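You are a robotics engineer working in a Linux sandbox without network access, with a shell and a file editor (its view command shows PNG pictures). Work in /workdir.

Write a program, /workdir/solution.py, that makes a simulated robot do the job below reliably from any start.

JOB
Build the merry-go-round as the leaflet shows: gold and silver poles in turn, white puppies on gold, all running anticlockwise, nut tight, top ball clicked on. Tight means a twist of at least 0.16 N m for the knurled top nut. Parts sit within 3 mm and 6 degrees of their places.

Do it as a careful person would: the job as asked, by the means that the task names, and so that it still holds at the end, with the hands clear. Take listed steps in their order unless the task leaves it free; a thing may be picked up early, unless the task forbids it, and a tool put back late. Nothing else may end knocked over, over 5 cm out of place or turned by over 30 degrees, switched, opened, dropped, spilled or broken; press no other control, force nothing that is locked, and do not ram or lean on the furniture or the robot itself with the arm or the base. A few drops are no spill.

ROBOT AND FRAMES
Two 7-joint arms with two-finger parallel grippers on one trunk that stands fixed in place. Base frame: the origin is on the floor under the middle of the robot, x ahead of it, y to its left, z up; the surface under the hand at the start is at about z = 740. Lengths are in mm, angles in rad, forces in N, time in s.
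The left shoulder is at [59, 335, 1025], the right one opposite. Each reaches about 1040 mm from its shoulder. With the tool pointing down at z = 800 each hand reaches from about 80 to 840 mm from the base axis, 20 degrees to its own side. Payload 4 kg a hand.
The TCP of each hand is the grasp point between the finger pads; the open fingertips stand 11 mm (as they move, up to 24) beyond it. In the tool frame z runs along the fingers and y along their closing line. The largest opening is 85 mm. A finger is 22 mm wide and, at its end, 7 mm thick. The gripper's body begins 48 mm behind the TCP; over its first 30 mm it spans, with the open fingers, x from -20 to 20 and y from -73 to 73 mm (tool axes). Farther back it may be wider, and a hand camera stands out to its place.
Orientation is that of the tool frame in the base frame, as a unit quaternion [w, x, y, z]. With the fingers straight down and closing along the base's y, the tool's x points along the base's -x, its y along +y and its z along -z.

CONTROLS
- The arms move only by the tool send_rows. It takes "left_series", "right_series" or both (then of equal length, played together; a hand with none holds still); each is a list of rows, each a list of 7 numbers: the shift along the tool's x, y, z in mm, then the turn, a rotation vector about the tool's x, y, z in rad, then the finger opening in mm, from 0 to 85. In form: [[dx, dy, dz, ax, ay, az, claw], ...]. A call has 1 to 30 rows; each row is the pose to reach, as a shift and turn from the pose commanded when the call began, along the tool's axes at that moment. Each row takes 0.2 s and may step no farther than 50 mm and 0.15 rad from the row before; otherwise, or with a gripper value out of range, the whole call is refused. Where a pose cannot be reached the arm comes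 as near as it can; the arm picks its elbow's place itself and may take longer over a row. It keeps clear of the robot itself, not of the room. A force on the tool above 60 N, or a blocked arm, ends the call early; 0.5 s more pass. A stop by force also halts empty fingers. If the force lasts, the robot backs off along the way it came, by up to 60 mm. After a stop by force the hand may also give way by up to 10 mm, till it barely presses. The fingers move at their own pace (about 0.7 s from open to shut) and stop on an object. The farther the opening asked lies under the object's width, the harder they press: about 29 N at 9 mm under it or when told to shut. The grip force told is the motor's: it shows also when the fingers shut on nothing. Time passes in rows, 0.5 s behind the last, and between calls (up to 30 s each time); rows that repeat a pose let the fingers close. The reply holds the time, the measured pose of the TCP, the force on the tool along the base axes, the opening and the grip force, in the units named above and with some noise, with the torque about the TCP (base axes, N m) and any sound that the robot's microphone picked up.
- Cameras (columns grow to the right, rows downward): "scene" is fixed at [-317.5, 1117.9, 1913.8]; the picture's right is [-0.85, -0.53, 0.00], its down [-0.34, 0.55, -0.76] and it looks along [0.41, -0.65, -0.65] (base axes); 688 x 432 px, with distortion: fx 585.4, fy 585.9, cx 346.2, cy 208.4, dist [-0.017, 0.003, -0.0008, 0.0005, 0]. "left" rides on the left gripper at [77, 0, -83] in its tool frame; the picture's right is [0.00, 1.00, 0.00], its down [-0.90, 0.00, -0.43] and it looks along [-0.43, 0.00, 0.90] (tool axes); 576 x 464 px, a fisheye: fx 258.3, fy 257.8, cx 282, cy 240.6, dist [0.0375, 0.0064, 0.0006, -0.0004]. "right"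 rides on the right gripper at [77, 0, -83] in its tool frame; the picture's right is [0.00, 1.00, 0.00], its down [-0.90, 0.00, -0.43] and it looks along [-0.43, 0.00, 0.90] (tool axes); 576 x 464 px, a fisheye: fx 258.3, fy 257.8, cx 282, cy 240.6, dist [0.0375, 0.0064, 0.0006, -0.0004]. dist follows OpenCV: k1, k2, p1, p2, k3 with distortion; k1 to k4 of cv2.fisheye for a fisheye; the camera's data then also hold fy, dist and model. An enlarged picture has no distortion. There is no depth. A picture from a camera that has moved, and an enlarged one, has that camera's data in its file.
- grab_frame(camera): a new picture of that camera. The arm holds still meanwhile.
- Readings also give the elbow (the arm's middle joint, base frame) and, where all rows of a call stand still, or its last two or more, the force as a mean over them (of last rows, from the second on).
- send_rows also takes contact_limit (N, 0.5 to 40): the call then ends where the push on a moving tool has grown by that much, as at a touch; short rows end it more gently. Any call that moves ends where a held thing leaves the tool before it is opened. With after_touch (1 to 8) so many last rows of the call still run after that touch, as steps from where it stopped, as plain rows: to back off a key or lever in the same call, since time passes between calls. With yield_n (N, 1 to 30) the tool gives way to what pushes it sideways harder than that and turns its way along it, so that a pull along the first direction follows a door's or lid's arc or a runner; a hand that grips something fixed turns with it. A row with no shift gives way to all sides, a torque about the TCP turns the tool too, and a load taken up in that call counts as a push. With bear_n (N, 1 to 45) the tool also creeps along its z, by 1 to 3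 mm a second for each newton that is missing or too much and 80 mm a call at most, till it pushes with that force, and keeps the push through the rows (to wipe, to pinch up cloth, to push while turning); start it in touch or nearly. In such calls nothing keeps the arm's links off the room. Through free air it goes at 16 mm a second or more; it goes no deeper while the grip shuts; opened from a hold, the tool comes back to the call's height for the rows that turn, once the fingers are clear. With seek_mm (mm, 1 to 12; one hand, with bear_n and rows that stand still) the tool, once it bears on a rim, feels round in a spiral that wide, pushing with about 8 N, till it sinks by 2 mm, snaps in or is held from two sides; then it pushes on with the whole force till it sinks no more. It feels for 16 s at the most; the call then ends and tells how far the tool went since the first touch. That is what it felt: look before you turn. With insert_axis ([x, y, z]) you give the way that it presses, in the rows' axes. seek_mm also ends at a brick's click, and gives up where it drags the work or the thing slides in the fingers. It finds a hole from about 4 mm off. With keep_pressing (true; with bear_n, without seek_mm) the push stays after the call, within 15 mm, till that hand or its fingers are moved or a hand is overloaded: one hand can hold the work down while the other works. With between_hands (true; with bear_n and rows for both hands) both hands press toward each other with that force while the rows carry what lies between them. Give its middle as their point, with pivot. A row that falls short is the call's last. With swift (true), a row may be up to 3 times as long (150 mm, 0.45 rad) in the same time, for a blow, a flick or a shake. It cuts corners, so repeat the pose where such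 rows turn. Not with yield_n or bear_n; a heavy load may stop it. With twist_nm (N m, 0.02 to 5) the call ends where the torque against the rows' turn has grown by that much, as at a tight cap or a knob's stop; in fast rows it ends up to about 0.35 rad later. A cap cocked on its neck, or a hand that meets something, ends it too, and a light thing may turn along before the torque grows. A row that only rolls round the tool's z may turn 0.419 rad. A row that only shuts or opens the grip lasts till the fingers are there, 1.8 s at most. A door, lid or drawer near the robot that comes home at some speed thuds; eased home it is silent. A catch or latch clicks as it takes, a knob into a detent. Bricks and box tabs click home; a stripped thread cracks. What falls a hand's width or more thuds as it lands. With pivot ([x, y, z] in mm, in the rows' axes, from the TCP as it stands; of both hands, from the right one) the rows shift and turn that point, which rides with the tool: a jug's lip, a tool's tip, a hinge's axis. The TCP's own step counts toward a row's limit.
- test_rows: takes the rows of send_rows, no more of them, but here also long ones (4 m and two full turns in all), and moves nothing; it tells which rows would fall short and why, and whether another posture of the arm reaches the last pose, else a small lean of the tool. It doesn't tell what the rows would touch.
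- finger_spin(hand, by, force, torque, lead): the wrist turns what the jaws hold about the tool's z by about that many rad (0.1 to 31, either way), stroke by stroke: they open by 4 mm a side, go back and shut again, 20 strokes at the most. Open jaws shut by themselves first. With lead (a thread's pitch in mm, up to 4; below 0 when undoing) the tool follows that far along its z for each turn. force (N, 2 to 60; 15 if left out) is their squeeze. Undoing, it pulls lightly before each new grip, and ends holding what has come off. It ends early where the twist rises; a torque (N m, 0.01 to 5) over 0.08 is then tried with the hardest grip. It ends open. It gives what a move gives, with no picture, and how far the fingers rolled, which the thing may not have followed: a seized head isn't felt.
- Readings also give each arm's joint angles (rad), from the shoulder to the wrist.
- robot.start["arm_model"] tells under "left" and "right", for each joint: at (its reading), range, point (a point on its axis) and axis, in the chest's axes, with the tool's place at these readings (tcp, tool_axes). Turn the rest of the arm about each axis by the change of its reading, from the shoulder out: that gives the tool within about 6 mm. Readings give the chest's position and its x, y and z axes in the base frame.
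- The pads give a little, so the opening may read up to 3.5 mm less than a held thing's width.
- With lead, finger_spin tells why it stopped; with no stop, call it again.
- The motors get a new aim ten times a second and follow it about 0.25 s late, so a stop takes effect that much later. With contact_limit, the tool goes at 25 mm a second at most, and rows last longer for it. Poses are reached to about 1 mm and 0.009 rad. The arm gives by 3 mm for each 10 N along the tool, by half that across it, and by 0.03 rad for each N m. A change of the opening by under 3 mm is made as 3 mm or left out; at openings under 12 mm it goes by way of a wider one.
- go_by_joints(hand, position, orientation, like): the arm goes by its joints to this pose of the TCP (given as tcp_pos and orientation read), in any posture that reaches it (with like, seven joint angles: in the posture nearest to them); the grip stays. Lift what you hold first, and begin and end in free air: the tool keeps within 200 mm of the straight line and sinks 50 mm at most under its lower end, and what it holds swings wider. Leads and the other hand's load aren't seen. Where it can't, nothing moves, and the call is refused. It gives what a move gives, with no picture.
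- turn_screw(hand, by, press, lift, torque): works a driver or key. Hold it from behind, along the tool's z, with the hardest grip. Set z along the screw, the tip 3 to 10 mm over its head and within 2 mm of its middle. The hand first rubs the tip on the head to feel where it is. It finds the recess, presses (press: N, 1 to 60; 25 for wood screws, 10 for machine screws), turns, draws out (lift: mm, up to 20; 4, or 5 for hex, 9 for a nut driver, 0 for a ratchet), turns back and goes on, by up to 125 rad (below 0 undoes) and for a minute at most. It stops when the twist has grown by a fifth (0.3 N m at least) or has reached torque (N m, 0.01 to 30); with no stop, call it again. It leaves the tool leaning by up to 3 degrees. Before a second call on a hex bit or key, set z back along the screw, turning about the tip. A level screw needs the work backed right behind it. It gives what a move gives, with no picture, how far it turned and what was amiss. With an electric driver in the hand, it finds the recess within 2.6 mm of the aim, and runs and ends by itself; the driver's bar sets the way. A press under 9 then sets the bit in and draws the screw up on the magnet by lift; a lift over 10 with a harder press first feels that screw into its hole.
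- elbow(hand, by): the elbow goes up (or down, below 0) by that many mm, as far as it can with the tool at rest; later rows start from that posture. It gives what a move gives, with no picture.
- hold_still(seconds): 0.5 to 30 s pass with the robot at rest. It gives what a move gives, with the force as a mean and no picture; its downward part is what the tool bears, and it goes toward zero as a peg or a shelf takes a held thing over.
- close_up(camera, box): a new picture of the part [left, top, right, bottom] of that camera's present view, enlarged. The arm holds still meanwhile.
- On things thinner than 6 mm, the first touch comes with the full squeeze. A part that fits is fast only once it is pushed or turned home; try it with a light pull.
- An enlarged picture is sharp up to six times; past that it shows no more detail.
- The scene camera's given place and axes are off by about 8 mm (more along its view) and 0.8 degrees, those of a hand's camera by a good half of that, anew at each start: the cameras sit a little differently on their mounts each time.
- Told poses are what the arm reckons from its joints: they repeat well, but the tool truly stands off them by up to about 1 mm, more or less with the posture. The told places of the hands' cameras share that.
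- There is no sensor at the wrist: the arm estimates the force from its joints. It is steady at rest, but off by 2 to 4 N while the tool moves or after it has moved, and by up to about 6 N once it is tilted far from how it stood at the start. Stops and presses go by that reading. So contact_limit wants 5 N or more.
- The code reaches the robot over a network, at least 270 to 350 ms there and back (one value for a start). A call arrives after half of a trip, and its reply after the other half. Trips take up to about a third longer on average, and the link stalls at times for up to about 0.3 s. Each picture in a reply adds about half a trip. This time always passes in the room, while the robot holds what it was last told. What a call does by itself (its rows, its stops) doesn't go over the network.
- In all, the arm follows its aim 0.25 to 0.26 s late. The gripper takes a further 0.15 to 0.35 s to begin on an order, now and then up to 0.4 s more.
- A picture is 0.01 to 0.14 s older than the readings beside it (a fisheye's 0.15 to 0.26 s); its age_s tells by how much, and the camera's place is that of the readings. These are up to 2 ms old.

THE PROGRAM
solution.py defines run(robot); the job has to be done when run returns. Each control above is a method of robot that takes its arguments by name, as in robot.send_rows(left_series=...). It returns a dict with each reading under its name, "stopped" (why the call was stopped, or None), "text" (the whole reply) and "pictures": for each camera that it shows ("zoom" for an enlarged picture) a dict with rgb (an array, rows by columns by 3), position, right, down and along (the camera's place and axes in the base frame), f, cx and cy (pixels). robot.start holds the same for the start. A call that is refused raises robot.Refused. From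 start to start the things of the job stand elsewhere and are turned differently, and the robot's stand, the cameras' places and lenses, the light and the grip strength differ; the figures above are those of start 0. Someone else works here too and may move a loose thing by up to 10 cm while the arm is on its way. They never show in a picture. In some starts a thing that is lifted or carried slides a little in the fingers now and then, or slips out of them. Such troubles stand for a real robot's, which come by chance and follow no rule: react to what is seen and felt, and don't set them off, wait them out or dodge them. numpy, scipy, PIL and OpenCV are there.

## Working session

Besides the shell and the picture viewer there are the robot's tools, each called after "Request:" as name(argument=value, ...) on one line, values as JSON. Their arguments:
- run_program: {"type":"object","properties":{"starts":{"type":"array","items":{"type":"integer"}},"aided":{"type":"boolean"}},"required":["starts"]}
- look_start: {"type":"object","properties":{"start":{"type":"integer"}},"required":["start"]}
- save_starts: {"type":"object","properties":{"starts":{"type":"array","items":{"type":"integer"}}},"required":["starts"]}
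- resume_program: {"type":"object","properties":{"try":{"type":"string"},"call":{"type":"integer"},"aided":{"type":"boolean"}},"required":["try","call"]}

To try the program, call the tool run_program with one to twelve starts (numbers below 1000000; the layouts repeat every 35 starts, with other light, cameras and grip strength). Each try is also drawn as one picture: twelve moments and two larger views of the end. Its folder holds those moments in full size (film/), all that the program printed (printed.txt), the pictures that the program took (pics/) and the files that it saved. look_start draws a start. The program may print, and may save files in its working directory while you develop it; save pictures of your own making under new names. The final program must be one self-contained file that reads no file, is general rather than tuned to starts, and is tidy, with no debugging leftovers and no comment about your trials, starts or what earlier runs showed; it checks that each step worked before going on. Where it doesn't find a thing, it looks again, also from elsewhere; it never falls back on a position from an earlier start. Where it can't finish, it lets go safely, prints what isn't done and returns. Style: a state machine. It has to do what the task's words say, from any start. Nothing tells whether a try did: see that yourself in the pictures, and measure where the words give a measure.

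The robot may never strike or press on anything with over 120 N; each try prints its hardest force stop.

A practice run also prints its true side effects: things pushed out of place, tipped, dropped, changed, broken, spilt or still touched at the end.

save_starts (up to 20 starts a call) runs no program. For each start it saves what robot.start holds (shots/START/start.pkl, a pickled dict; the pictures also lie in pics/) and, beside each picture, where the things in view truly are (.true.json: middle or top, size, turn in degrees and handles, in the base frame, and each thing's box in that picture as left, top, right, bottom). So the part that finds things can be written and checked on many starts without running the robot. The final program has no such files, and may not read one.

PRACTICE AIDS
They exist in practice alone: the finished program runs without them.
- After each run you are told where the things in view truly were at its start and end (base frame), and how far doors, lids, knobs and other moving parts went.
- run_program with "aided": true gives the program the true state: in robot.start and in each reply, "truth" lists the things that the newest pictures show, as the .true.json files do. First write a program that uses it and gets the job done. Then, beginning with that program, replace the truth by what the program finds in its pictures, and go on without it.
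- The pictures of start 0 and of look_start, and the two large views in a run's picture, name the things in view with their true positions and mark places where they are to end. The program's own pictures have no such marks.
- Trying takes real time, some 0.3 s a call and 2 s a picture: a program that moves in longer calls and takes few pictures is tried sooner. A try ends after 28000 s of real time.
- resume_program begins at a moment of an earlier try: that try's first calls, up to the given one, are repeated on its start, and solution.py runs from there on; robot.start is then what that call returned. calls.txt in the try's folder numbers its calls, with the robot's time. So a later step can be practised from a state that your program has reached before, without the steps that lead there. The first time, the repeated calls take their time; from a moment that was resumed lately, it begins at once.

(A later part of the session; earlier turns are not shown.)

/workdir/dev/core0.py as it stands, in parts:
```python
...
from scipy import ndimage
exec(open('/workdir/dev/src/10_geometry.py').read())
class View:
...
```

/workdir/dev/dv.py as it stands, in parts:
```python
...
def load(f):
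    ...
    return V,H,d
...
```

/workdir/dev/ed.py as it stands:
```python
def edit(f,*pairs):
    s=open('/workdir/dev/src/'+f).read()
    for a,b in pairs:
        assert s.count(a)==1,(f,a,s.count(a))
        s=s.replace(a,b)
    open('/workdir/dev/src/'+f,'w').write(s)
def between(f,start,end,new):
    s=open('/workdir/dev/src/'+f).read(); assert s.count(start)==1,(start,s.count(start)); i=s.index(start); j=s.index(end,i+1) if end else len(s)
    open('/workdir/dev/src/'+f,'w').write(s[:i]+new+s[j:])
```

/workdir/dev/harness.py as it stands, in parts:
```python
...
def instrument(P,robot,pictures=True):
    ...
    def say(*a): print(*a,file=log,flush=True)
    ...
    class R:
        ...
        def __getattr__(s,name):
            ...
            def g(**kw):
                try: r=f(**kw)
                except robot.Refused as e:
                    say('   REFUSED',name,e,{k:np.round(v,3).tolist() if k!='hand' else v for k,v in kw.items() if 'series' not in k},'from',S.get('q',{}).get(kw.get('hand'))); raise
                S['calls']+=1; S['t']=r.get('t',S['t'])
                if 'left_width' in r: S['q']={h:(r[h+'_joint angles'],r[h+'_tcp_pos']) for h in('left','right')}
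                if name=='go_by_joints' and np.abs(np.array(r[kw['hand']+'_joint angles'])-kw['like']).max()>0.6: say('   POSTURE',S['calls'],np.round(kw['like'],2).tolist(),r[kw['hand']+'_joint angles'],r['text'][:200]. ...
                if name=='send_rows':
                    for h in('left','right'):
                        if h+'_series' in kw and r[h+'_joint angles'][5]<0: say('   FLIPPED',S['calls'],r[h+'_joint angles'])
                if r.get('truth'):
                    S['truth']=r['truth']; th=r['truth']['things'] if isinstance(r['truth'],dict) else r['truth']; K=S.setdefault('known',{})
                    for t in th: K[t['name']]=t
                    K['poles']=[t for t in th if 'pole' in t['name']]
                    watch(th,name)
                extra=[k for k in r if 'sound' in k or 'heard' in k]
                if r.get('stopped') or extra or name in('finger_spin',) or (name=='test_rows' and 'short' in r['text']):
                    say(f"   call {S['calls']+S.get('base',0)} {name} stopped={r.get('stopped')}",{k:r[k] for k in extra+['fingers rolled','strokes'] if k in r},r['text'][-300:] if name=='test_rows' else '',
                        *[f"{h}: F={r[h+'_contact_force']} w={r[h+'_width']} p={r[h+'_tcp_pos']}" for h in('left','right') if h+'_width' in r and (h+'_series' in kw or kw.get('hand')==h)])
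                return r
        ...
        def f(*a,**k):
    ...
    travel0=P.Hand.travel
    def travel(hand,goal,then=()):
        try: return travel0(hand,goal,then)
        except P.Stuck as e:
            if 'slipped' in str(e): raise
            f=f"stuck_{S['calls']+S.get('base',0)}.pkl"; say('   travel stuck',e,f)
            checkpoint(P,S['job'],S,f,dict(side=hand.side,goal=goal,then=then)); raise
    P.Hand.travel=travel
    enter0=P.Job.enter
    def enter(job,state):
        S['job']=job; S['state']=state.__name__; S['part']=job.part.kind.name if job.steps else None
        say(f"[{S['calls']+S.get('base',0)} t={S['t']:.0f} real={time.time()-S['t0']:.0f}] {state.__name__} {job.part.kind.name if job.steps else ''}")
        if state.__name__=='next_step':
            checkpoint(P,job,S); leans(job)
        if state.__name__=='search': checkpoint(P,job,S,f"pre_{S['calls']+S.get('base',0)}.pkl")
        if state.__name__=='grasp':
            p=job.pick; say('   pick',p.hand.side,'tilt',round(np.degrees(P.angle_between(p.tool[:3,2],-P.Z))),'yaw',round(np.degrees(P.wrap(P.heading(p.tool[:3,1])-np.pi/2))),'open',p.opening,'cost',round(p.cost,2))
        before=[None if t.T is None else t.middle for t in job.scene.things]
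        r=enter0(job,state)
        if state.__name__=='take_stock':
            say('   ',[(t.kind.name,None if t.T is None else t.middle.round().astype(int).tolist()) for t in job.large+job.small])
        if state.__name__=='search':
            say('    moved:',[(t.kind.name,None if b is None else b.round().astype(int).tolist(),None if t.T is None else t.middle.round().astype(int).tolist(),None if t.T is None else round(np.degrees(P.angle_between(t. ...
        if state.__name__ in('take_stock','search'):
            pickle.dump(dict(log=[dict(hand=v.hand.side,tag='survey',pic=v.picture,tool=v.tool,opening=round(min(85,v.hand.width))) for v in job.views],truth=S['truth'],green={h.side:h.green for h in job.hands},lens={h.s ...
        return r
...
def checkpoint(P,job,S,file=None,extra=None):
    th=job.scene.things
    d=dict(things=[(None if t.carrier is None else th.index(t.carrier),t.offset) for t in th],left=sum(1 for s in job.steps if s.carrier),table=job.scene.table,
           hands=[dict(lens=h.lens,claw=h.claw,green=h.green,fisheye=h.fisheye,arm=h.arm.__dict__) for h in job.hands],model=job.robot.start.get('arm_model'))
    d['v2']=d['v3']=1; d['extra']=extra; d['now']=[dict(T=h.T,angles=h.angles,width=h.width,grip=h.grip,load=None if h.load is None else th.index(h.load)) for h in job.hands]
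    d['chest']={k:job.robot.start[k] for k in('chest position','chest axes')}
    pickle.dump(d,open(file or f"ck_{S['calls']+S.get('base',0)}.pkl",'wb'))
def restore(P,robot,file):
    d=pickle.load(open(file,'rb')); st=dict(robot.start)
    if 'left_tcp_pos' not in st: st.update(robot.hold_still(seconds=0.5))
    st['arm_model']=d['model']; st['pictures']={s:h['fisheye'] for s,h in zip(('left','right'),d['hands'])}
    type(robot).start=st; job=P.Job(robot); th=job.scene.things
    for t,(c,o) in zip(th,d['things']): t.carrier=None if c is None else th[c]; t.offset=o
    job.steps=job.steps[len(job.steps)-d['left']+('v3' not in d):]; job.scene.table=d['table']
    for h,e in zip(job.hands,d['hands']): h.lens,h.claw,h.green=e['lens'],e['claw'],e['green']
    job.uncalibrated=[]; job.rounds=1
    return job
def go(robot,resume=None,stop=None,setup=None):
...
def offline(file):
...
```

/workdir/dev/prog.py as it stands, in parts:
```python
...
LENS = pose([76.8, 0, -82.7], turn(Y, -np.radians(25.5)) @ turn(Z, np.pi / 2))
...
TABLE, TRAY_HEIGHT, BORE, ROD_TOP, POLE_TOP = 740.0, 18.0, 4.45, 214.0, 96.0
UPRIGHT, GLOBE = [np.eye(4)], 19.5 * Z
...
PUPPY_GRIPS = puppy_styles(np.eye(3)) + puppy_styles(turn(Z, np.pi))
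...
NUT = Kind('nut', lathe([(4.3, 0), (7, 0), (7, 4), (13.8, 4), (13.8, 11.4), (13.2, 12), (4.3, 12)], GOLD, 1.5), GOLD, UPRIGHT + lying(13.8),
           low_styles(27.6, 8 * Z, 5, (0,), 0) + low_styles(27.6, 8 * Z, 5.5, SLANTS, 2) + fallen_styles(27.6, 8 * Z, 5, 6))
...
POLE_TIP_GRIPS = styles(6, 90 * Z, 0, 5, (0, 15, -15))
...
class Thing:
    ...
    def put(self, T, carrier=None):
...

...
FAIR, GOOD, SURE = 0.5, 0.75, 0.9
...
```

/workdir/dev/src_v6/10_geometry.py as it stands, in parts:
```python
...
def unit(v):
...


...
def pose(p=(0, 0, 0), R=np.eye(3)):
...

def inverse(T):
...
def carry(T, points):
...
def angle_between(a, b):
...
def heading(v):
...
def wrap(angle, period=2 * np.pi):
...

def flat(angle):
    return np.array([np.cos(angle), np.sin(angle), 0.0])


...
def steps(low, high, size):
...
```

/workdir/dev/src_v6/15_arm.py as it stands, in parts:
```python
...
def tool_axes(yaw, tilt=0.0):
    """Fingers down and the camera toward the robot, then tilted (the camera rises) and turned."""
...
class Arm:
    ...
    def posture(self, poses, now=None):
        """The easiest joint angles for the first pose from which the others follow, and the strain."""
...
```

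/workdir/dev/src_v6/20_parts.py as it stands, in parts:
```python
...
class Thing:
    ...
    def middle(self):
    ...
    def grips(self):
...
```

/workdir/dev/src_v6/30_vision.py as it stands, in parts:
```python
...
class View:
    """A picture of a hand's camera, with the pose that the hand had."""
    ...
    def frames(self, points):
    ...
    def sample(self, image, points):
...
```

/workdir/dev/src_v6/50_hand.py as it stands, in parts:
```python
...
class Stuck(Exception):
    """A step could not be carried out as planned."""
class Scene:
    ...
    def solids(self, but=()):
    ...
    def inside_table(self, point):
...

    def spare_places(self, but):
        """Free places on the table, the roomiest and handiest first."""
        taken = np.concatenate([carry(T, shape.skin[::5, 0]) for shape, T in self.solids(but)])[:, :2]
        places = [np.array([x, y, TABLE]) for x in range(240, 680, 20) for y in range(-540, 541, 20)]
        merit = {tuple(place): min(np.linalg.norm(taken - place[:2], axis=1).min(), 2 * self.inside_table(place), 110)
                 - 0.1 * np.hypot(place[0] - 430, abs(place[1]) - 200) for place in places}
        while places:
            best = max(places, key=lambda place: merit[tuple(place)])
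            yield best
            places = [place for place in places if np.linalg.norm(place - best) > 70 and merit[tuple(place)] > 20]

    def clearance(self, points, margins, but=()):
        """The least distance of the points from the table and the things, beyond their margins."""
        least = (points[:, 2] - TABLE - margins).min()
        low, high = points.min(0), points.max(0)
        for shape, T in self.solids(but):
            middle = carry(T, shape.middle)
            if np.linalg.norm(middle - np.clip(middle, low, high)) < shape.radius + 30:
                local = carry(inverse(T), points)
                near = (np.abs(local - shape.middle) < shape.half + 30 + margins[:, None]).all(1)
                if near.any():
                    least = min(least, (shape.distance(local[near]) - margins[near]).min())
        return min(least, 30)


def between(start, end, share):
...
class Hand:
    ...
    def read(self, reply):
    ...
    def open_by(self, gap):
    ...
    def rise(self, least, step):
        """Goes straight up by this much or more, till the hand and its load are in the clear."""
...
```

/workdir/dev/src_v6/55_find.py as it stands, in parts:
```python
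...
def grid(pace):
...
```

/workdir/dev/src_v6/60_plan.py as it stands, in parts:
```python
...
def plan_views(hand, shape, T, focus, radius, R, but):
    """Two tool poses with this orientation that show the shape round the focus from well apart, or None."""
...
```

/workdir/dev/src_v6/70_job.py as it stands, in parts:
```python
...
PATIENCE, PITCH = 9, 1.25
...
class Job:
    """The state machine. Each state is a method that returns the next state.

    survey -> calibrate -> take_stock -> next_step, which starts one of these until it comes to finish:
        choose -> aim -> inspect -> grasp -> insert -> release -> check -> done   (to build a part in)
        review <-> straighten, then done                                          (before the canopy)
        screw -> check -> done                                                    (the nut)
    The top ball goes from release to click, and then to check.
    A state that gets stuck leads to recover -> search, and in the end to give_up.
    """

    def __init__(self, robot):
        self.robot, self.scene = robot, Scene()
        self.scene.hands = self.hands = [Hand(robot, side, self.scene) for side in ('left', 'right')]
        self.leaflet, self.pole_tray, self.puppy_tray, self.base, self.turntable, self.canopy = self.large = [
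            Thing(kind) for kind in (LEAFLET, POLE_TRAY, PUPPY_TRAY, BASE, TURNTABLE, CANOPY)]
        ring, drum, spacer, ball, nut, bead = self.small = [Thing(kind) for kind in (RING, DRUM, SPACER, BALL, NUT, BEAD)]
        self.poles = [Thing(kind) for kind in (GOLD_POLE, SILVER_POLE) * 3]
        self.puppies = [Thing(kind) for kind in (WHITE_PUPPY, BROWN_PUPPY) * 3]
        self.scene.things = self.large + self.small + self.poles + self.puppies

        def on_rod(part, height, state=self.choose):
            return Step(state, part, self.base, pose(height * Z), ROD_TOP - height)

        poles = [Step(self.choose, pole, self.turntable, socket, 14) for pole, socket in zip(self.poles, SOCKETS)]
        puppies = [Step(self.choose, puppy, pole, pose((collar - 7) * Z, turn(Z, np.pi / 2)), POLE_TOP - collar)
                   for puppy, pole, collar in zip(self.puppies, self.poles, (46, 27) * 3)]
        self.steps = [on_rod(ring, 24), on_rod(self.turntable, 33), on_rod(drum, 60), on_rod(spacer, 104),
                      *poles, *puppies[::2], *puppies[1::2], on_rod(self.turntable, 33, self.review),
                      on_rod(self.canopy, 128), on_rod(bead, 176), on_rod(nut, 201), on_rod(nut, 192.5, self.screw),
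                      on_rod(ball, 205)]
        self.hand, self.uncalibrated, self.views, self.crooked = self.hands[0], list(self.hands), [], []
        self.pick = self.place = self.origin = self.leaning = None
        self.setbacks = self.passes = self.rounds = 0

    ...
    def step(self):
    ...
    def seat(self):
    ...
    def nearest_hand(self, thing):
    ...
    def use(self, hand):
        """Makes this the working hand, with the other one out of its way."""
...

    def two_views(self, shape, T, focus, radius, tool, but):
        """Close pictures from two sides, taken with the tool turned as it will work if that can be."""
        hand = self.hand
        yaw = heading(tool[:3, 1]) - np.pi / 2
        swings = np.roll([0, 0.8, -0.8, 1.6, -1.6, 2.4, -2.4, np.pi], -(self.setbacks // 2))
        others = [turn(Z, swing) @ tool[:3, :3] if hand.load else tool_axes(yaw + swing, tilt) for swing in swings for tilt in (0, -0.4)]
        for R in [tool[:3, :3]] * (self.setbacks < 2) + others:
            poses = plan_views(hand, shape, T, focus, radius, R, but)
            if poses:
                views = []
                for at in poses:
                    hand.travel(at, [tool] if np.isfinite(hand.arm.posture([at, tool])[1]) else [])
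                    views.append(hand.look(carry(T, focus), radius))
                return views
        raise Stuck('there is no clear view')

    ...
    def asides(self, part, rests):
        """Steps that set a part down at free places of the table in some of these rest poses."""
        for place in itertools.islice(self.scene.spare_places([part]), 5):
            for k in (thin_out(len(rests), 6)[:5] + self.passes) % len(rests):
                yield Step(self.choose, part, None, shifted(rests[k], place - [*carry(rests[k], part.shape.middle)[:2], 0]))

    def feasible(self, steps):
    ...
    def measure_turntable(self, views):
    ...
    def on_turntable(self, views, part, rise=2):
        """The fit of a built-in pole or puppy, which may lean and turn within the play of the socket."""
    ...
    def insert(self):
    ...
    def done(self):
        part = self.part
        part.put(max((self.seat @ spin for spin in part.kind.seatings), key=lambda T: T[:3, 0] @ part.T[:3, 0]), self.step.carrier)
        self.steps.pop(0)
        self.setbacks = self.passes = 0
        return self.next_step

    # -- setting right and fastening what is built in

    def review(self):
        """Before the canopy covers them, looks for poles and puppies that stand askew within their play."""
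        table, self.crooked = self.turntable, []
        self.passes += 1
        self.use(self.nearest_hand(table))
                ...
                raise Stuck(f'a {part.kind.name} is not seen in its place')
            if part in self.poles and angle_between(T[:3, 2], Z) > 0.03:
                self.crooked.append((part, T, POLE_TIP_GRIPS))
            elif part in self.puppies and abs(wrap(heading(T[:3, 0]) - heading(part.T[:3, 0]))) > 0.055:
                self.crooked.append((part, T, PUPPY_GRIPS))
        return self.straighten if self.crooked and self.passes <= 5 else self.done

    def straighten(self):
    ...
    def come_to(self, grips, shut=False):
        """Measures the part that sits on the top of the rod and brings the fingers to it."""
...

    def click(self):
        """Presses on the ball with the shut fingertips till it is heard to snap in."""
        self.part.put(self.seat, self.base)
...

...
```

```bash
cd /workdir/dev; cp -r src src_v6; cat > t31.py <<'E'
"""turntable/base yaw changes at the screw; clutter; spare places for the canopy"""
import sys,glob,pickle,re,numpy as np,cv2,itertools
import harness, prog as P
ims=[]
for run in sys.argv[1:]:
    cks=sorted(glob.glob(run+'/ck_*.pkl'),key=lambda f:int(f.split('_')[-1][:-4]))
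    yaws=re.findall(r'\] table (\S+)',open(run+'/log.txt').read())
    try: job,_=harness.offline(cks[-2])
    except Exception as e: print(run,e); continue
    c=job.canopy; out=[]
    for place in itertools.islice(job.scene.spare_places([c]),5):
        pts=P.carry(P.pose(place+20*P.Z*0+4*P.Z),c.shape.skin[:,0])
        out.append((place[:2].astype(int).tolist(),round(job.scene.clearance(pts,np.zeros(len(pts)),[c]),1),round(job.scene.inside_table(place))))
    print(run[-11:],'base',job.base.T[:2,3].round(),'yaws',yaws[-5:],out)
    d=pickle.load(open(sorted(glob.glob(run+'/views_*.pkl'),key=lambda f:int(f.split('_')[-1][:-4]))[0],'rb'))
    x,y=P.grid(4); pts=np.stack([x,y,np.full(x.shape,740.)],-1); acc=np.zeros(x.shape+(3,)); w=np.zeros(x.shape)+1e-6
    for e in d['log']:
        h=job.hands[e['hand']=='right']; h.T=e['tool']; v=P.View(e['pic'],h)
        heed=v.frames(pts)*P.unit(v.eye-pts)[...,2]**30; acc+=heed[...,None]*v.sample(e['pic']['rgb'],pts); w+=heed
    im=(acc/w[...,None]).astype(np.uint8)[::-1,::-1,::-1].copy()
    for (px,py),cl,_ in out: cv2.circle(im,(int((696-py)/4),int((996-px)/4)),22,(255,0,255) if cl>3 else (0,0,255),1)
    ims.append(im)
while len(ims)%4: ims.append(0*ims[0])
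cv2.imwrite('m1.png',np.vstack([np.hstack(ims[k:k+4]) for k in range(0,len(ims),4)]))
E
python3 t31.py ../runs/036_* ../runs/034_* 2>&1 | cut -c1-260
```

```text
036_start28 base [592.  26.] yaws ['-102.0', '-102.0', '-102.0', '-102.0', '-102.0'] [([400, -20], np.float64(4.0), 60), ([420, -480], np.float64(4.0), 80), ([420, 500], np.float64(4.0), 80), ([500, 500], np.float64(4.0), 136), ([480, -520], np.float64(4.0), 9
036_start29 base [449.  59.] yaws ['-119.0', '-119.0', '-119.0', '-119.0', '-119.0'] [([320, -420], np.float64(4.0), 76), ([540, -420], np.float64(4.0), 128), ([480, -460], np.float64(4.0), 88), ([400, -480], np.float64(4.0), 68), ([620, -420], np.float64(4.0)
036_start30 base [578.  55.] yaws ['118.0', '118.0', '118.0', '118.0', '118.0'] [([420, -420], np.float64(4.0), 80), ([500, -420], np.float64(4.0), 152), ([460, -480], np.float64(4.0), 92), ([580, -440], np.float64(4.0), 132), ([660, -420], np.float64(4.0), 15
036_start31 base [511.  28.] yaws ['107.0', '107.0', '107.0', '107.0', '107.0'] [([420, 500], np.float64(4.0), 80), ([540, -480], np.float64(4.0), 140), ([500, 500], np.float64(4.0), 128), ([420, -520], np.float64(4.0), 80), ([580, 500], np.float64(4.0), 128)]
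036_start32 base [471. 108.] yaws ['-109.0', '-109.0', '-109.0', '-109.0', '-109.0'] [([380, -380], np.float64(4.0), 136), ([540, -380], np.float64(4.0), 144), ([460, -400], np.float64(4.0), 124), ([300, -380], np.float64(4.0), 56), ([340, -440], np.float64(4.
036_start33 base [394.   5.] yaws ['-114.0', '-114.0', '-114.0', '-114.0', '-114.0'] [([400, -480], np.float64(4.0), 124), ([420, 500], np.float64(4.0), 144), ([320, -480], np.float64(4.0), 76), ([500, 500], np.float64(4.0), 144), ([340, 500], np.float64(4.0),
036_start34 base [480. 107.] yaws ['51.0', '51.0', '51.0', '51.0', '51.0'] [([500, -380], np.float64(4.0), 136), ([580, -380], np.float64(4.0), 136), ([340, -420], np.float64(4.0), 96), ([420, -440], np.float64(4.0), 76), ([540, -440], np.float64(4.0), 76)]
036_start54 base [542. -90.] yaws ['-89.0', '-89.0', '-89.0', '-89.0', '-89.0'] [([420, 400], np.float64(4.0), 128), ([500, 400], np.float64(4.0), 132), ([360, 440], np.float64(4.0), 68), ([580, 400], np.float64(4.0), 132), ([340, -120], np.float64(4.0), 48)]
036_start58 base [411.  57.] yaws ['-118.0', '-118.0', '-118.0', '-118.0', '-118.0'] [([560, -420], np.float64(4.0), 144), ([640, -400], np.float64(4.0), 164), ([300, -460], np.float64(4.0), 64), ([520, -500], np.float64(4.0), 64), ([600, -480], np.float64(4.0
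036_start62 base [565.  20.] yaws ['-158.0', '-158.0', '-158.0', '-158.0', '-158.0'] [([440, -500], np.float64(4.0), 60), ([440, 500], np.float64(4.0), 60), ([520, 500], np.float64(4.0), 136), ([600, 500], np.float64(4.0), 136), ([500, -540], np.float64(4.0), 
034_start17 base [591. -56.] yaws ['-98.0', '-98.0', '-98.0', '-98.0', '-98.0'] [([420, 440], np.float64(4.0), 80), ([400, -60], np.float64(4.0), 60), ([500, 440], np.float64(4.0), 148), ([580, 440], np.float64(4.0), 148), ([460, 500], np.float64(4.0), 88)]
034_start18 base [595.  58.] yaws ['122.0', '122.0', '122.0', '122.0', '122.0'] [([400, 80], np.float64(4.0), 60), ([420, -420], np.float64(4.0), 80), ([500, -420], np.float64(4.0), 152), ([580, -420], np.float64(4.0), 152), ([460, -480], np.float64(4.0), 92)]
034_start19 base [542. -89.] yaws ['-111.0', '-111.0', '-111.0', '-111.0', '-111.0'] [([420, 400], np.float64(4.0), 128), ([500, 400], np.float64(4.0), 132), ([360, 440], np.float64(4.0), 68), ([580, 400], np.float64(4.0), 132), ([340, -120], np.float64(4.0), 
034_start20 base [506. -55.] yaws ['-115.0', '-115.0', '-115.0', '-115.0', '-115.0'] [([420, 440], np.float64(4.0), 136), ([500, 440], np.float64(4.0), 140), ([340, 440], np.float64(4.0), 56), ([580, 420], np.float64(4.0), 160), ([460, 500], np.float64(4.0), 8
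034_start21 base [451.   6.] yaws ['-84.0', '-84.0', '-84.0', '-84.0', '-84.0'] [([660, 300], np.float64(4.0), 312), ([420, -480], np.float64(4.0), 124), ([660, -360], np.float64(4.0), 244), ([400, 480], np.float64(4.0), 148), ([660, 380], np.float64(4.0), 248
034_start22 base [501. -82.] yaws ['-99.0', '-99.0', '-99.0', '-99.0', '-99.0'] [([420, 400], np.float64(4.0), 128), ([500, 400], np.float64(4.0), 132), ([360, 440], np.float64(4.0), 68), ([580, 400], np.float64(4.0), 132), ([460, 460], np.float64(4.0), 72)]
034_start23 base [410.  57.] yaws ['-96.0', '-96.0', '-96.0', '-96.0', '-96.0'] [([440, -420], np.float64(4.0), 144), ([520, -420], np.float64(4.0), 144), ([320, -440], np.float64(4.0), 76), ([600, -420], np.float64(4.0), 144), ([400, -480], np.float64(4.0), 8
034_start24 base [525. -28.] yaws ['-99.0', '-99.0', '-99.0', '-99.0', '-99.0'] [([420, 440], np.float64(4.0), 128), ([500, 440], np.float64(4.0), 148), ([580, 440], np.float64(4.0), 148), ([360, 480], np.float64(4.0), 68), ([460, 500], np.float64(4.0), 88)]
034_start25 base [432.  57.] yaws ['-97.0', '-97.0', '-97.0', '-97.0', '-97.0'] [([360, -420], np.float64(4.0), 116), ([580, -420], np.float64(4.0), 144), ([520, -460], np.float64(4.0), 104), ([420, -480], np.float64(4.0), 84), ([300, -460], np.float64(4.0), 5
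034_start26 base [452. 114.] yaws ['35.0', '35.0', '35.0', '35.0', '35.0'] [([380, -380], np.float64(4.0), 128), ([440, -420], np.float64(4.0), 88), ([300, -380], np.float64(4.0), 56), ([540, -420], np.float64(4.0), 88), ([600, -380], np.float64(4.0), 128)]
```

View /workdir/dev/m1.png

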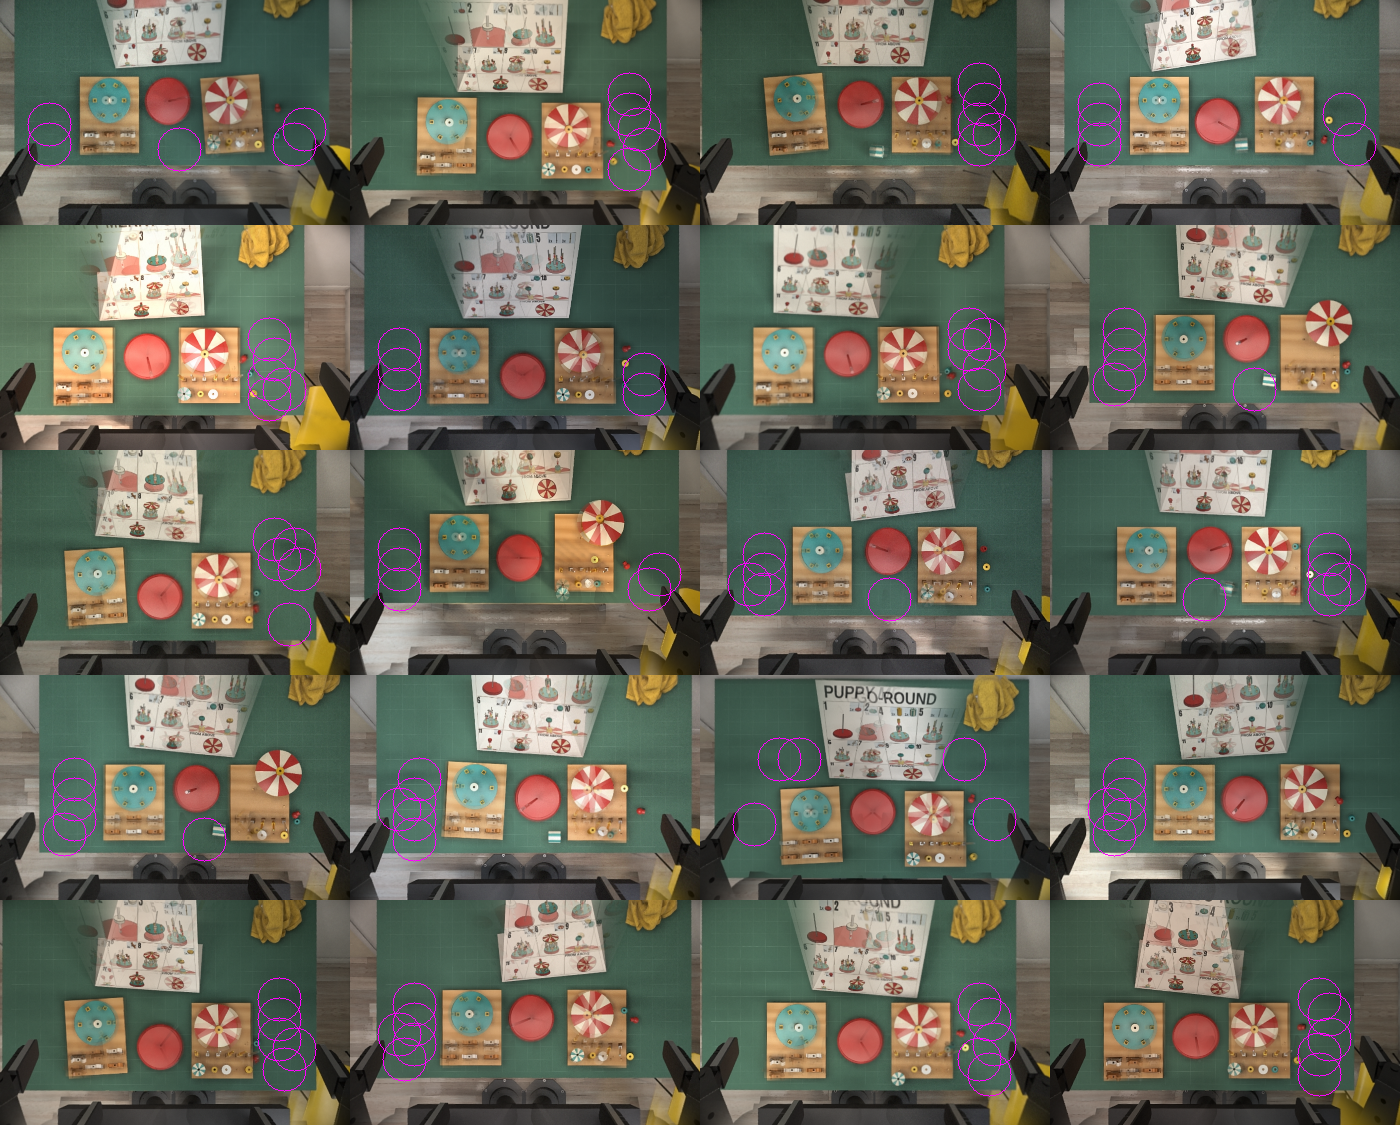

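```bash
cd /workdir/dev; python3 - <<'E'
from ed import edit,between
between('50_hand.py',"    def spare_places(self, but):","    def clearance(",'''    def spare_places(self, part):
        """Places on the table that are free for the part, the roomiest and handiest first."""
        taken = np.concatenate([carry(T, shape.skin[::5, 0]) for shape, T in self.solids([part])])[:, :2]
        size, merits = part.shape.radius, []
        for place in (np.array([x, y, TABLE]) for x in range(240, 700, 20) for y in range(-560, 561, 20)):
            room = min(np.linalg.norm(taken - place[:2], axis=1).min() - size, 2 * self.inside_table(place) - 1.5 * size)
            if room > 10:
                merits.append((min(room, 90) - 0.1 * np.hypot(place[0] - 430, abs(place[1]) - 200), place))
        places = [place for _, place in sorted(merits, key=lambda entry: -entry[0])]
        while places:
            yield places[0]
            places = [place for place in places if np.linalg.norm(place - places[0]) > 70]

''')
edit('70_job.py',
("self.scene.spare_places([part])","self.scene.spare_places(part)"),
("""        screw -> check -> done                                                    (the nut)
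""","""        screw -> check -> done                                                    (the nut)
        look_under, which may call for unscrew and take_off and a new review      (before the ball)
"""),
("""        self.steps = [on_rod(ring, 24), on_rod(self.turntable, 33), on_rod(drum, 60), on_rod(spacer, 104),
                      *poles, *puppies[::2], *puppies[1::2], on_rod(self.turntable, 33, self.review),
                      on_rod(self.canopy, 128), on_rod(bead, 176), on_rod(nut, 201), on_rod(nut, 192.5, self.screw),
                      on_rod(ball, 205)]
""","""        top = [on_rod(self.turntable, 33, self.review), on_rod(self.canopy, 128), on_rod(bead, 176), on_rod(nut, 201),
               on_rod(nut, 192.5, self.screw), on_rod(self.turntable, 33, self.look_under)]
        self.steps = [on_rod(ring, 24), on_rod(self.turntable, 33), on_rod(drum, 60), on_rod(spacer, 104),
                      *poles, *puppies[::2], *puppies[1::2], *top, on_rod(ball, 205)]
        self.rework = [on_rod(nut, 201, self.unscrew), *[step._replace(state=self.take_off) for step in top[3:0:-1]], *top]
"""),
("self.setbacks = self.passes = self.rounds = 0","self.setbacks = self.passes = self.rounds = self.reworks = 0"),
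("""    def two_views(self, shape, T, focus, radius, tool, but):""","""    def two_views(self, shape, T, focus, radius, tool, but, tilts=(0, -0.4)):"""),
("for swing in swings for tilt in (0, -0.4)]","for swing in swings for tilt in tilts]"),
("""        part.put(max((self.seat @ spin for spin in part.kind.seatings), key=lambda T: T[:3, 0] @ part.T[:3, 0]), self.step.carrier)
        self.steps.pop(0)
""","""        part.put(max((self.seat @ spin for spin in part.kind.seatings), key=lambda T: T[:3, 0] @ part.T[:3, 0]), self.step.carrier)
        return self.advance()

    def advance(self):
        self.steps.pop(0)
"""),
("""            if part in self.poles and angle_between(T[:3, 2], Z) > 0.03:
                self.crooked.append((part, T, POLE_TIP_GRIPS))
            elif part in self.puppies and abs(wrap(heading(T[:3, 0]) - heading(part.T[:3, 0]))) > 0.055:
                self.crooked.append((part, T, PUPPY_GRIPS))
        return self.straighten if self.crooked and self.passes <= 5 else self.done
""","""            if part in self.poles and angle_between(T[:3, 2], Z) > 0.03:
                self.crooked.append((part, T, POLE_TIP_GRIPS))
            elif part in self.puppies and twist(T, part.T) > 0.055:
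                self.crooked.append((part, T, PUPPY_GRIPS))
        return self.straighten if self.crooked and self.passes <= 5 else self.advance()
"""),
("""    def click(self):
""",'''    def is_askew(self, puppy):
        """Whether pictures from the side show a puppy under the canopy to be near the end of what is allowed."""
        pole, inward = puppy.carrier, heading(self.base.middle - puppy.middle)
        self.use(self.nearest_hand(puppy))
        try:
            views = self.two_views(puppy.shape, puppy.T, carry(inverse(puppy.T), pole.middle - 8 * Z), 52,
                                   pose(puppy.middle, tool_axes(inward, -0.6)), [puppy], (-0.6, -0.4))
            self.measure_turntable(views)
        except Stuck as trouble:
            print(f'a {puppy.kind.name} could not be looked at again: {trouble}')
            return False
        T, quality = self.on_turntable(views, puppy)
        astray = np.linalg.norm((carry(T, puppy.shape.middle) - puppy.middle)[:2])
        return quality > GOOD and (twist(T, puppy.T) > 0.09 or astray > 2.6)

    def look_under(self):
        """Work on the rod may jolt a pole or puppy askew; then the top comes off again to set that right."""
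        if not any(self.is_askew(puppy) for puppy in sorted(self.puppies, key=lambda puppy: -self.hand.arm.side * puppy.middle[1])):
            return self.advance()
        self.reworks += 1
        if self.reworks > 3:
            print('Not done: a puppy still stands askew')
        else:
            self.steps[1:1] = self.rework
        return self.advance()

    def unscrew(self):
        self.come_to(NUT.grips[:1])
        hand = self.hand
        for _ in range(5):
            stopped = hand.read(self.robot.finger_spin(hand=hand.side, by=-16, lead=-PITCH, torque=0.6))['stopped']
            if stopped:
                break
        hand.open_by(12)
        hand.rise(35, 20)
        if 'off' not in (stopped or ''):
            raise Stuck(f'the nut does not come off: {stopped}')
        self.part.put(self.seat, self.base)
        return self.advance()

    def take_off(self):
        """Sets a part that is on the rod aside."""
        if np.linalg.norm((self.part.middle - self.base.middle)[:2]) > 20:
            return self.advance()
        aside = self.feasible(self.asides(self.part, UPRIGHT))
        if not aside:
            raise Stuck(f'there is no room for the {self.part.kind.name}')
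        self.steps.insert(0, aside)
        return self.choose

    def click(self):
'''))
edit('10_geometry.py',("def flat(angle):",'''def twist(a, b):
    """By how much two poses differ about the vertical."""
    return abs(wrap(heading(a[:3, 0]) - heading(b[:3, 0])))


def flat(angle):'''))
edit('../harness.py',("job.steps=job.steps[len(job.steps)-d['left']+('v3' not in d):]","job.steps=job.steps[len(job.steps)-d['left']+('v3' not in d)-('v7' not in d and d['left']>0):]"),
 ("d['v2']=d['v3']=1","d['v2']=d['v3']=d['v7']=1"))
E
python3 build.py; cat > t32.py <<'E'
"""offline: side views and asides for the rework"""
import sys,glob,time,numpy as np,itertools
import harness, prog as P
for run in sys.argv[1:]:
    cks=sorted(glob.glob(run+'/ck_*.pkl'),key=lambda f:int(f.split('_')[-1][:-4]))
    job,_=harness.offline(cks[-2]); t0=time.time(); out=[]
    for h in job.hands:
        h.T=P.pose(P.WAITING*[1,h.arm.side,1],P.tool_axes(0)); h.angles=h.arm.posture([h.T])[0]; h.width=40
    for puppy in sorted(job.puppies,key=lambda p:p.middle[1]):
        hand=job.nearest_hand(puppy); pole=puppy.carrier; inward=P.heading(job.base.middle-puppy.middle)
        focus=P.carry(P.inverse(puppy.T),pole.middle-8*P.Z); got=None
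        for swing,tilt in itertools.product([0,.8,-.8,1.6,-1.6,2.4,-2.4,np.pi],(-.6,-.4)):
            poses=P.plan_views(hand,puppy.shape,puppy.T,focus,52,P.tool_axes(inward+swing,tilt),[puppy])
            if poses:
                e=[P.carry(T,P.LENS[:3,3])-puppy.middle for T in poses]
                got=(swing,tilt,[(round(np.degrees(P.wrap(P.heading(-v)-inward))),round(np.degrees(np.arcsin(P.unit(v)[2]))),round(np.linalg.norm(v))) for v in e]); break
        out.append(f'{puppy.kind.name[0]}{round(np.degrees(P.wrap(inward+np.pi)))}:{got}')
    print(run[-11:],round(time.time()-t0),*out,sep='\n    ' if len(sys.argv)<4 else ' '); t0=time.time(); out=[]
    for part in (job.small[4],job.small[5],job.canopy):
        a=job.feasible(job.asides(part,P.UPRIGHT)); out.append(a and a.seat[:2,3].round().tolist())
        if a: part.put(a.seat)
    print('    asides',out,round(time.time()-t0),flush=True)
E
python3 t32.py ../runs/036_* 2>&1 | tr -d "()[]," | cut -c1-420
```

```text
036_start28 1 w-100:0 -0.6 -32 22 257 33 22 258 b-37:-0.8 -0.6 -46 19 204 -46 47 204 b-159:0 -0.6 -38 41 265 32 26 264 w23:0.8 -0.6 78 23 256 46 15 259 w141:0 -0.6 -32 23 257 32 23 257 b83:0 -0.6 0 19 203 -47 55 204
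    asides 400.0 -20.0 420.0 -480.0 440.0 540.0 2
036_start29 1 w-117:0 -0.6 -33 22 258 0 14 198 b-57:0.8 -0.4 82 36 264 0 49 203 b-178:0 -0.6 -38 41 265 38 41 265 w2:0 -0.4 36 32 256 0 55 188 w122:0 -0.6 -32 23 257 0 44 189 b62:0 -0.6 32 26 266 -37 41 266
    asides 520.0 -420.0 320.0 -420.0 680.0 -420.0 2
036_start30 1 w-63:0 -0.6 -33 22 258 0 14 198 b-125:0 -0.6 47 56 203 0 19 202 b-6:1.6 -0.6 92 19 267 46 55 157 w174:0 -0.6 -32 22 257 33 22 258 w57:0 -0.6 37 38 253 0 14 198 b115:0 -0.6 32 26 264 -38 41 265
    asides 420.0 -420.0 540.0 -420.0 440.0 560.0 2
036_start31 1 b-73:0 -0.6 -37 41 265 33 26 266 w-132:0 -0.6 32 23 257 -32 23 257 w-11:1.6 -0.6 92 15 259 59 21 194 b168:0 -0.6 -38 41 265 38 41 265 b48:0 -0.6 46 55 204 0 19 204 w109:0 -0.6 37 38 253 -33 22 258
    asides 420.0 500.0 540.0 -480.0 580.0 520.0 2
036_start32 1 w-110:0 -0.6 -33 22 258 0 14 198 b-50:0 -0.4 -1 59 203 -32 26 204 b-172:0 -0.6 0 19 203 47 55 204 w9:0 -0.4 46 47 251 0 56 186 w129:0 -0.6 -32 23 257 0 44 189 b68:0 -0.6 33 26 266 -37 41 265
    asides 400.0 -380.0 540.0 -380.0 680.0 -420.0 2
036_start33 1 w-114:0 -0.6 32 22 259 0 43 191 b-53:0 -0.6 -47 55 204 0 19 203 b-173:0 -0.6 37 41 265 -47 55 204 w7:0 -0.6 32 22 257 -1 44 190 w127:0 -0.6 -33 22 258 -1 44 190 b67:0 -0.6 0 19 203 -47 55 204
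    asides 400.0 -480.0 420.0 500.0 680.0 520.0 2
036_start34 1 w-71:0 -0.4 -32 21 196 0 25 194 b-132:0 -0.6 -32 26 266 32 26 266 b-12:0 -0.4 46 50 265 0 59 202 w168:0 -0.6 -47 52 187 38 38 253 w48:0 -0.6 32 23 257 0 14 196 b108:0 -0.6 38 41 265 -38 41 265
    asides 520.0 -360.0 300.0 -380.0 680.0 -400.0 4
036_start54 1 w-88:0 -0.6 -32 22 259 32 22 259 b-146:0 -0.6 37 41 265 -38 41 266 b-28:0 -0.4 -32 26 204 0 59 204 w152:0 -0.6 32 23 257 -32 23 257 w32:1.6 -0.6 91 15 260 54 36 192 b94:0 -0.4 -1 59 203 31 26 202
    asides 420.0 400.0 360.0 -120.0 680.0 420.0 3
036_start58 1 w-118:0 -0.6 -37 37 254 46 52 188 b-57:0 -0.4 31 26 202 -32 26 204 b-178:0 -0.6 -47 56 203 47 56 203 w2:0 -0.6 47 52 187 0 44 189 w123:0 -0.6 -33 22 258 -1 44 190 b62:0 -0.6 32 26 264 -38 41 265
    asides 560.0 -420.0 300.0 -420.0 680.0 560.0 3
036_start62 1 b-100:0 -0.6 -37 41 265 33 26 266 w-39:0 -0.6 -32 22 259 -46 52 188 w-160:0 -0.6 33 22 258 -32 22 257 b23:0.8 -0.6 78 26 264 45 48 202 b141:0 -0.6 -38 41 265 32 26 264 w81:0 -0.6 32 23 257 -32 23 257
    asides 440.0 -480.0 440.0 500.0 600.0 540.0 2
```

```bash
cd /workdir/dev; python3 - <<'E'
from ed import edit
edit('../harness.py',("    enter0=P.Job.enter\n","""    on0=P.Job.on_turntable
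    def on(job,views,part,*a):
        r=on0(job,views,part,*a)
        if S['state'] in('look_under','review') and part in job.puppies:
            m=P.carry(r.T,part.shape.middle); tt=S.get('known',{}).get('teal turntable'); true=''
            if tt:
                c=m[:2]-tt['centre'][:2]; k=round((np.degrees(np.arctan2(c[1],c[0]))-tt['yaw'])%360/30)
                true=[v for key,v in S.get('watch',{}).items() if key[0] in('white','brown') and (key[1]-k)%12==0]
            say(f"   UNDER {S['state']} {part.kind.name} q={r.quality:.2f} twist={np.degrees(P.wrap(P.heading(r.T[:3,0])-P.heading(part.T[:3,0]))):.1f} astray={np.linalg.norm((m-part.middle)[:2]):.1f} lean={np.degrees(P.angle_between(r.T[:3,2],P.Z)):.1f} true={true}")
        return r
    P.Job.on_turntable=on
    enter0=P.Job.enter
"""),("""        if state.__name__=='next_step':
""","""        if state.__name__=='next_step' and not job.reworks:
"""))
edit('../harness.py',("{k:r[k] for k in extra+['fingers rolled','strokes'] if k in r},r['text'][-300:] if name=='test_rows' else ''","{k:r[k] for k in extra+['fingers rolled','strokes'] if k in r},r['text'][-300:] if name=='test_rows' else r['text'][:200].replace('\\n',' ') if name=='finger_spin' and kw['by']<0 else ''"))
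E
cat > ../solution.py <<'E'
import sys; sys.path.insert(0,'/workdir/dev')
import harness
def setup(P,job):
    real=job.is_askew; n=[0]
    def once(puppy):
        r=real(puppy); n[0]+=1
        return n[0]==6 or (r and n[0]>6)
    job.is_askew=once
def run(robot):
    harness.go(robot,resume='/workdir/runs/036_start62/ck_672.pkl',setup=setup)
E
```

```text
(no output)
```

Request:
resume_program(try="036_start62", call=672, aided=true)

```text
start 62: the program ran to its end; ended at 2970 s after 513 calls; force stops 0; side effects: none; picture: runs/040_start62/film.png
truly, at the start (base frame, mm): round red base middle [566.0, 20.0, 847.0], turned 84.0 degrees; white bearing ring middle [469.0, -254.0, 762.0], turned -90.0 degrees; teal turntable middle [643.0, 260.0, 772.0], turned -90.0 degrees; gold pole middle [523.0, -145.0, 806.0], turned -90.0 degrees; white wooden puppy middle [517.0, 337.0, 777.0], turned -90.0 degrees; silver pole middle [523.0, -183.0, 806.0], turned -90.0 degrees; brown wooden puppy middle [517.0, 259.0, 777.0], turned -90.0 degrees; gold pole middle [523.0, -259.0, 806.0], turned -90.0 degrees; white wooden puppy middle [517.0, 181.0, 777.0], turned -90.0 degrees; silver pole middle [523.0, -221.0, 806.0], turned -90.0 degrees; brown wooden puppy middle [465.0, 337.0, 777.0], turned -90.0 degrees; gold pole middle [523.0, -297.0, 806.0], turned -90.0 degrees; white wooden puppy middle [465.0, 259.0, 777.0], turned -90.0 degrees; silver pole middle [523.0, -335.0, 806.0], turned -90.0 degrees; brown wooden puppy middle [465.0, 181.0, 777.0], turned -90.0 degrees; striped drum middle [438.0, -151.0, 780.0], turned -145.0 degrees
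truly, at the end (base frame, mm): round red base middle [565.0, 21.0, 847.0], turned 84.0 degrees; teal turntable middle [565.0, 21.0, 786.0], turned -157.0 degrees; white wooden puppy middle [616.0, -17.0, 836.0], turned 141.0 degrees; gold pole middle [507.0, -4.0, 827.0], turned -67.0 degrees; white wooden puppy middle [506.0, -3.0, 836.0], turned 113.0 degrees; silver pole middle [557.0, -43.0, 827.0], turned -7.0 degrees; brown wooden puppy middle [556.0, -43.0, 817.0], turned 173.0 degrees; gold pole middle [617.0, -17.0, 827.0], turned -37.0 degrees; brown wooden puppy middle [514.0, 60.0, 817.0], turned 143.0 degrees; striped drum middle [565.0, 21.0, 822.0], turned -139.0 degrees; striped canopy middle [565.0, 20.0, 892.0], turned 24.0 degrees; teal bead middle [565.0, 21.0, 924.0], turned -87.0 degrees; knurled top nut middle [565.0, 21.0, 939.0], turned -14.0 degrees; red top ball middle [565.0, 21.0, 961.0], turned -116.0 degrees
grasp: the fingers closed to 0.0 mm on the bead
inspect: the bead is not where it was
left 0 t 2969.5 real 2334
```

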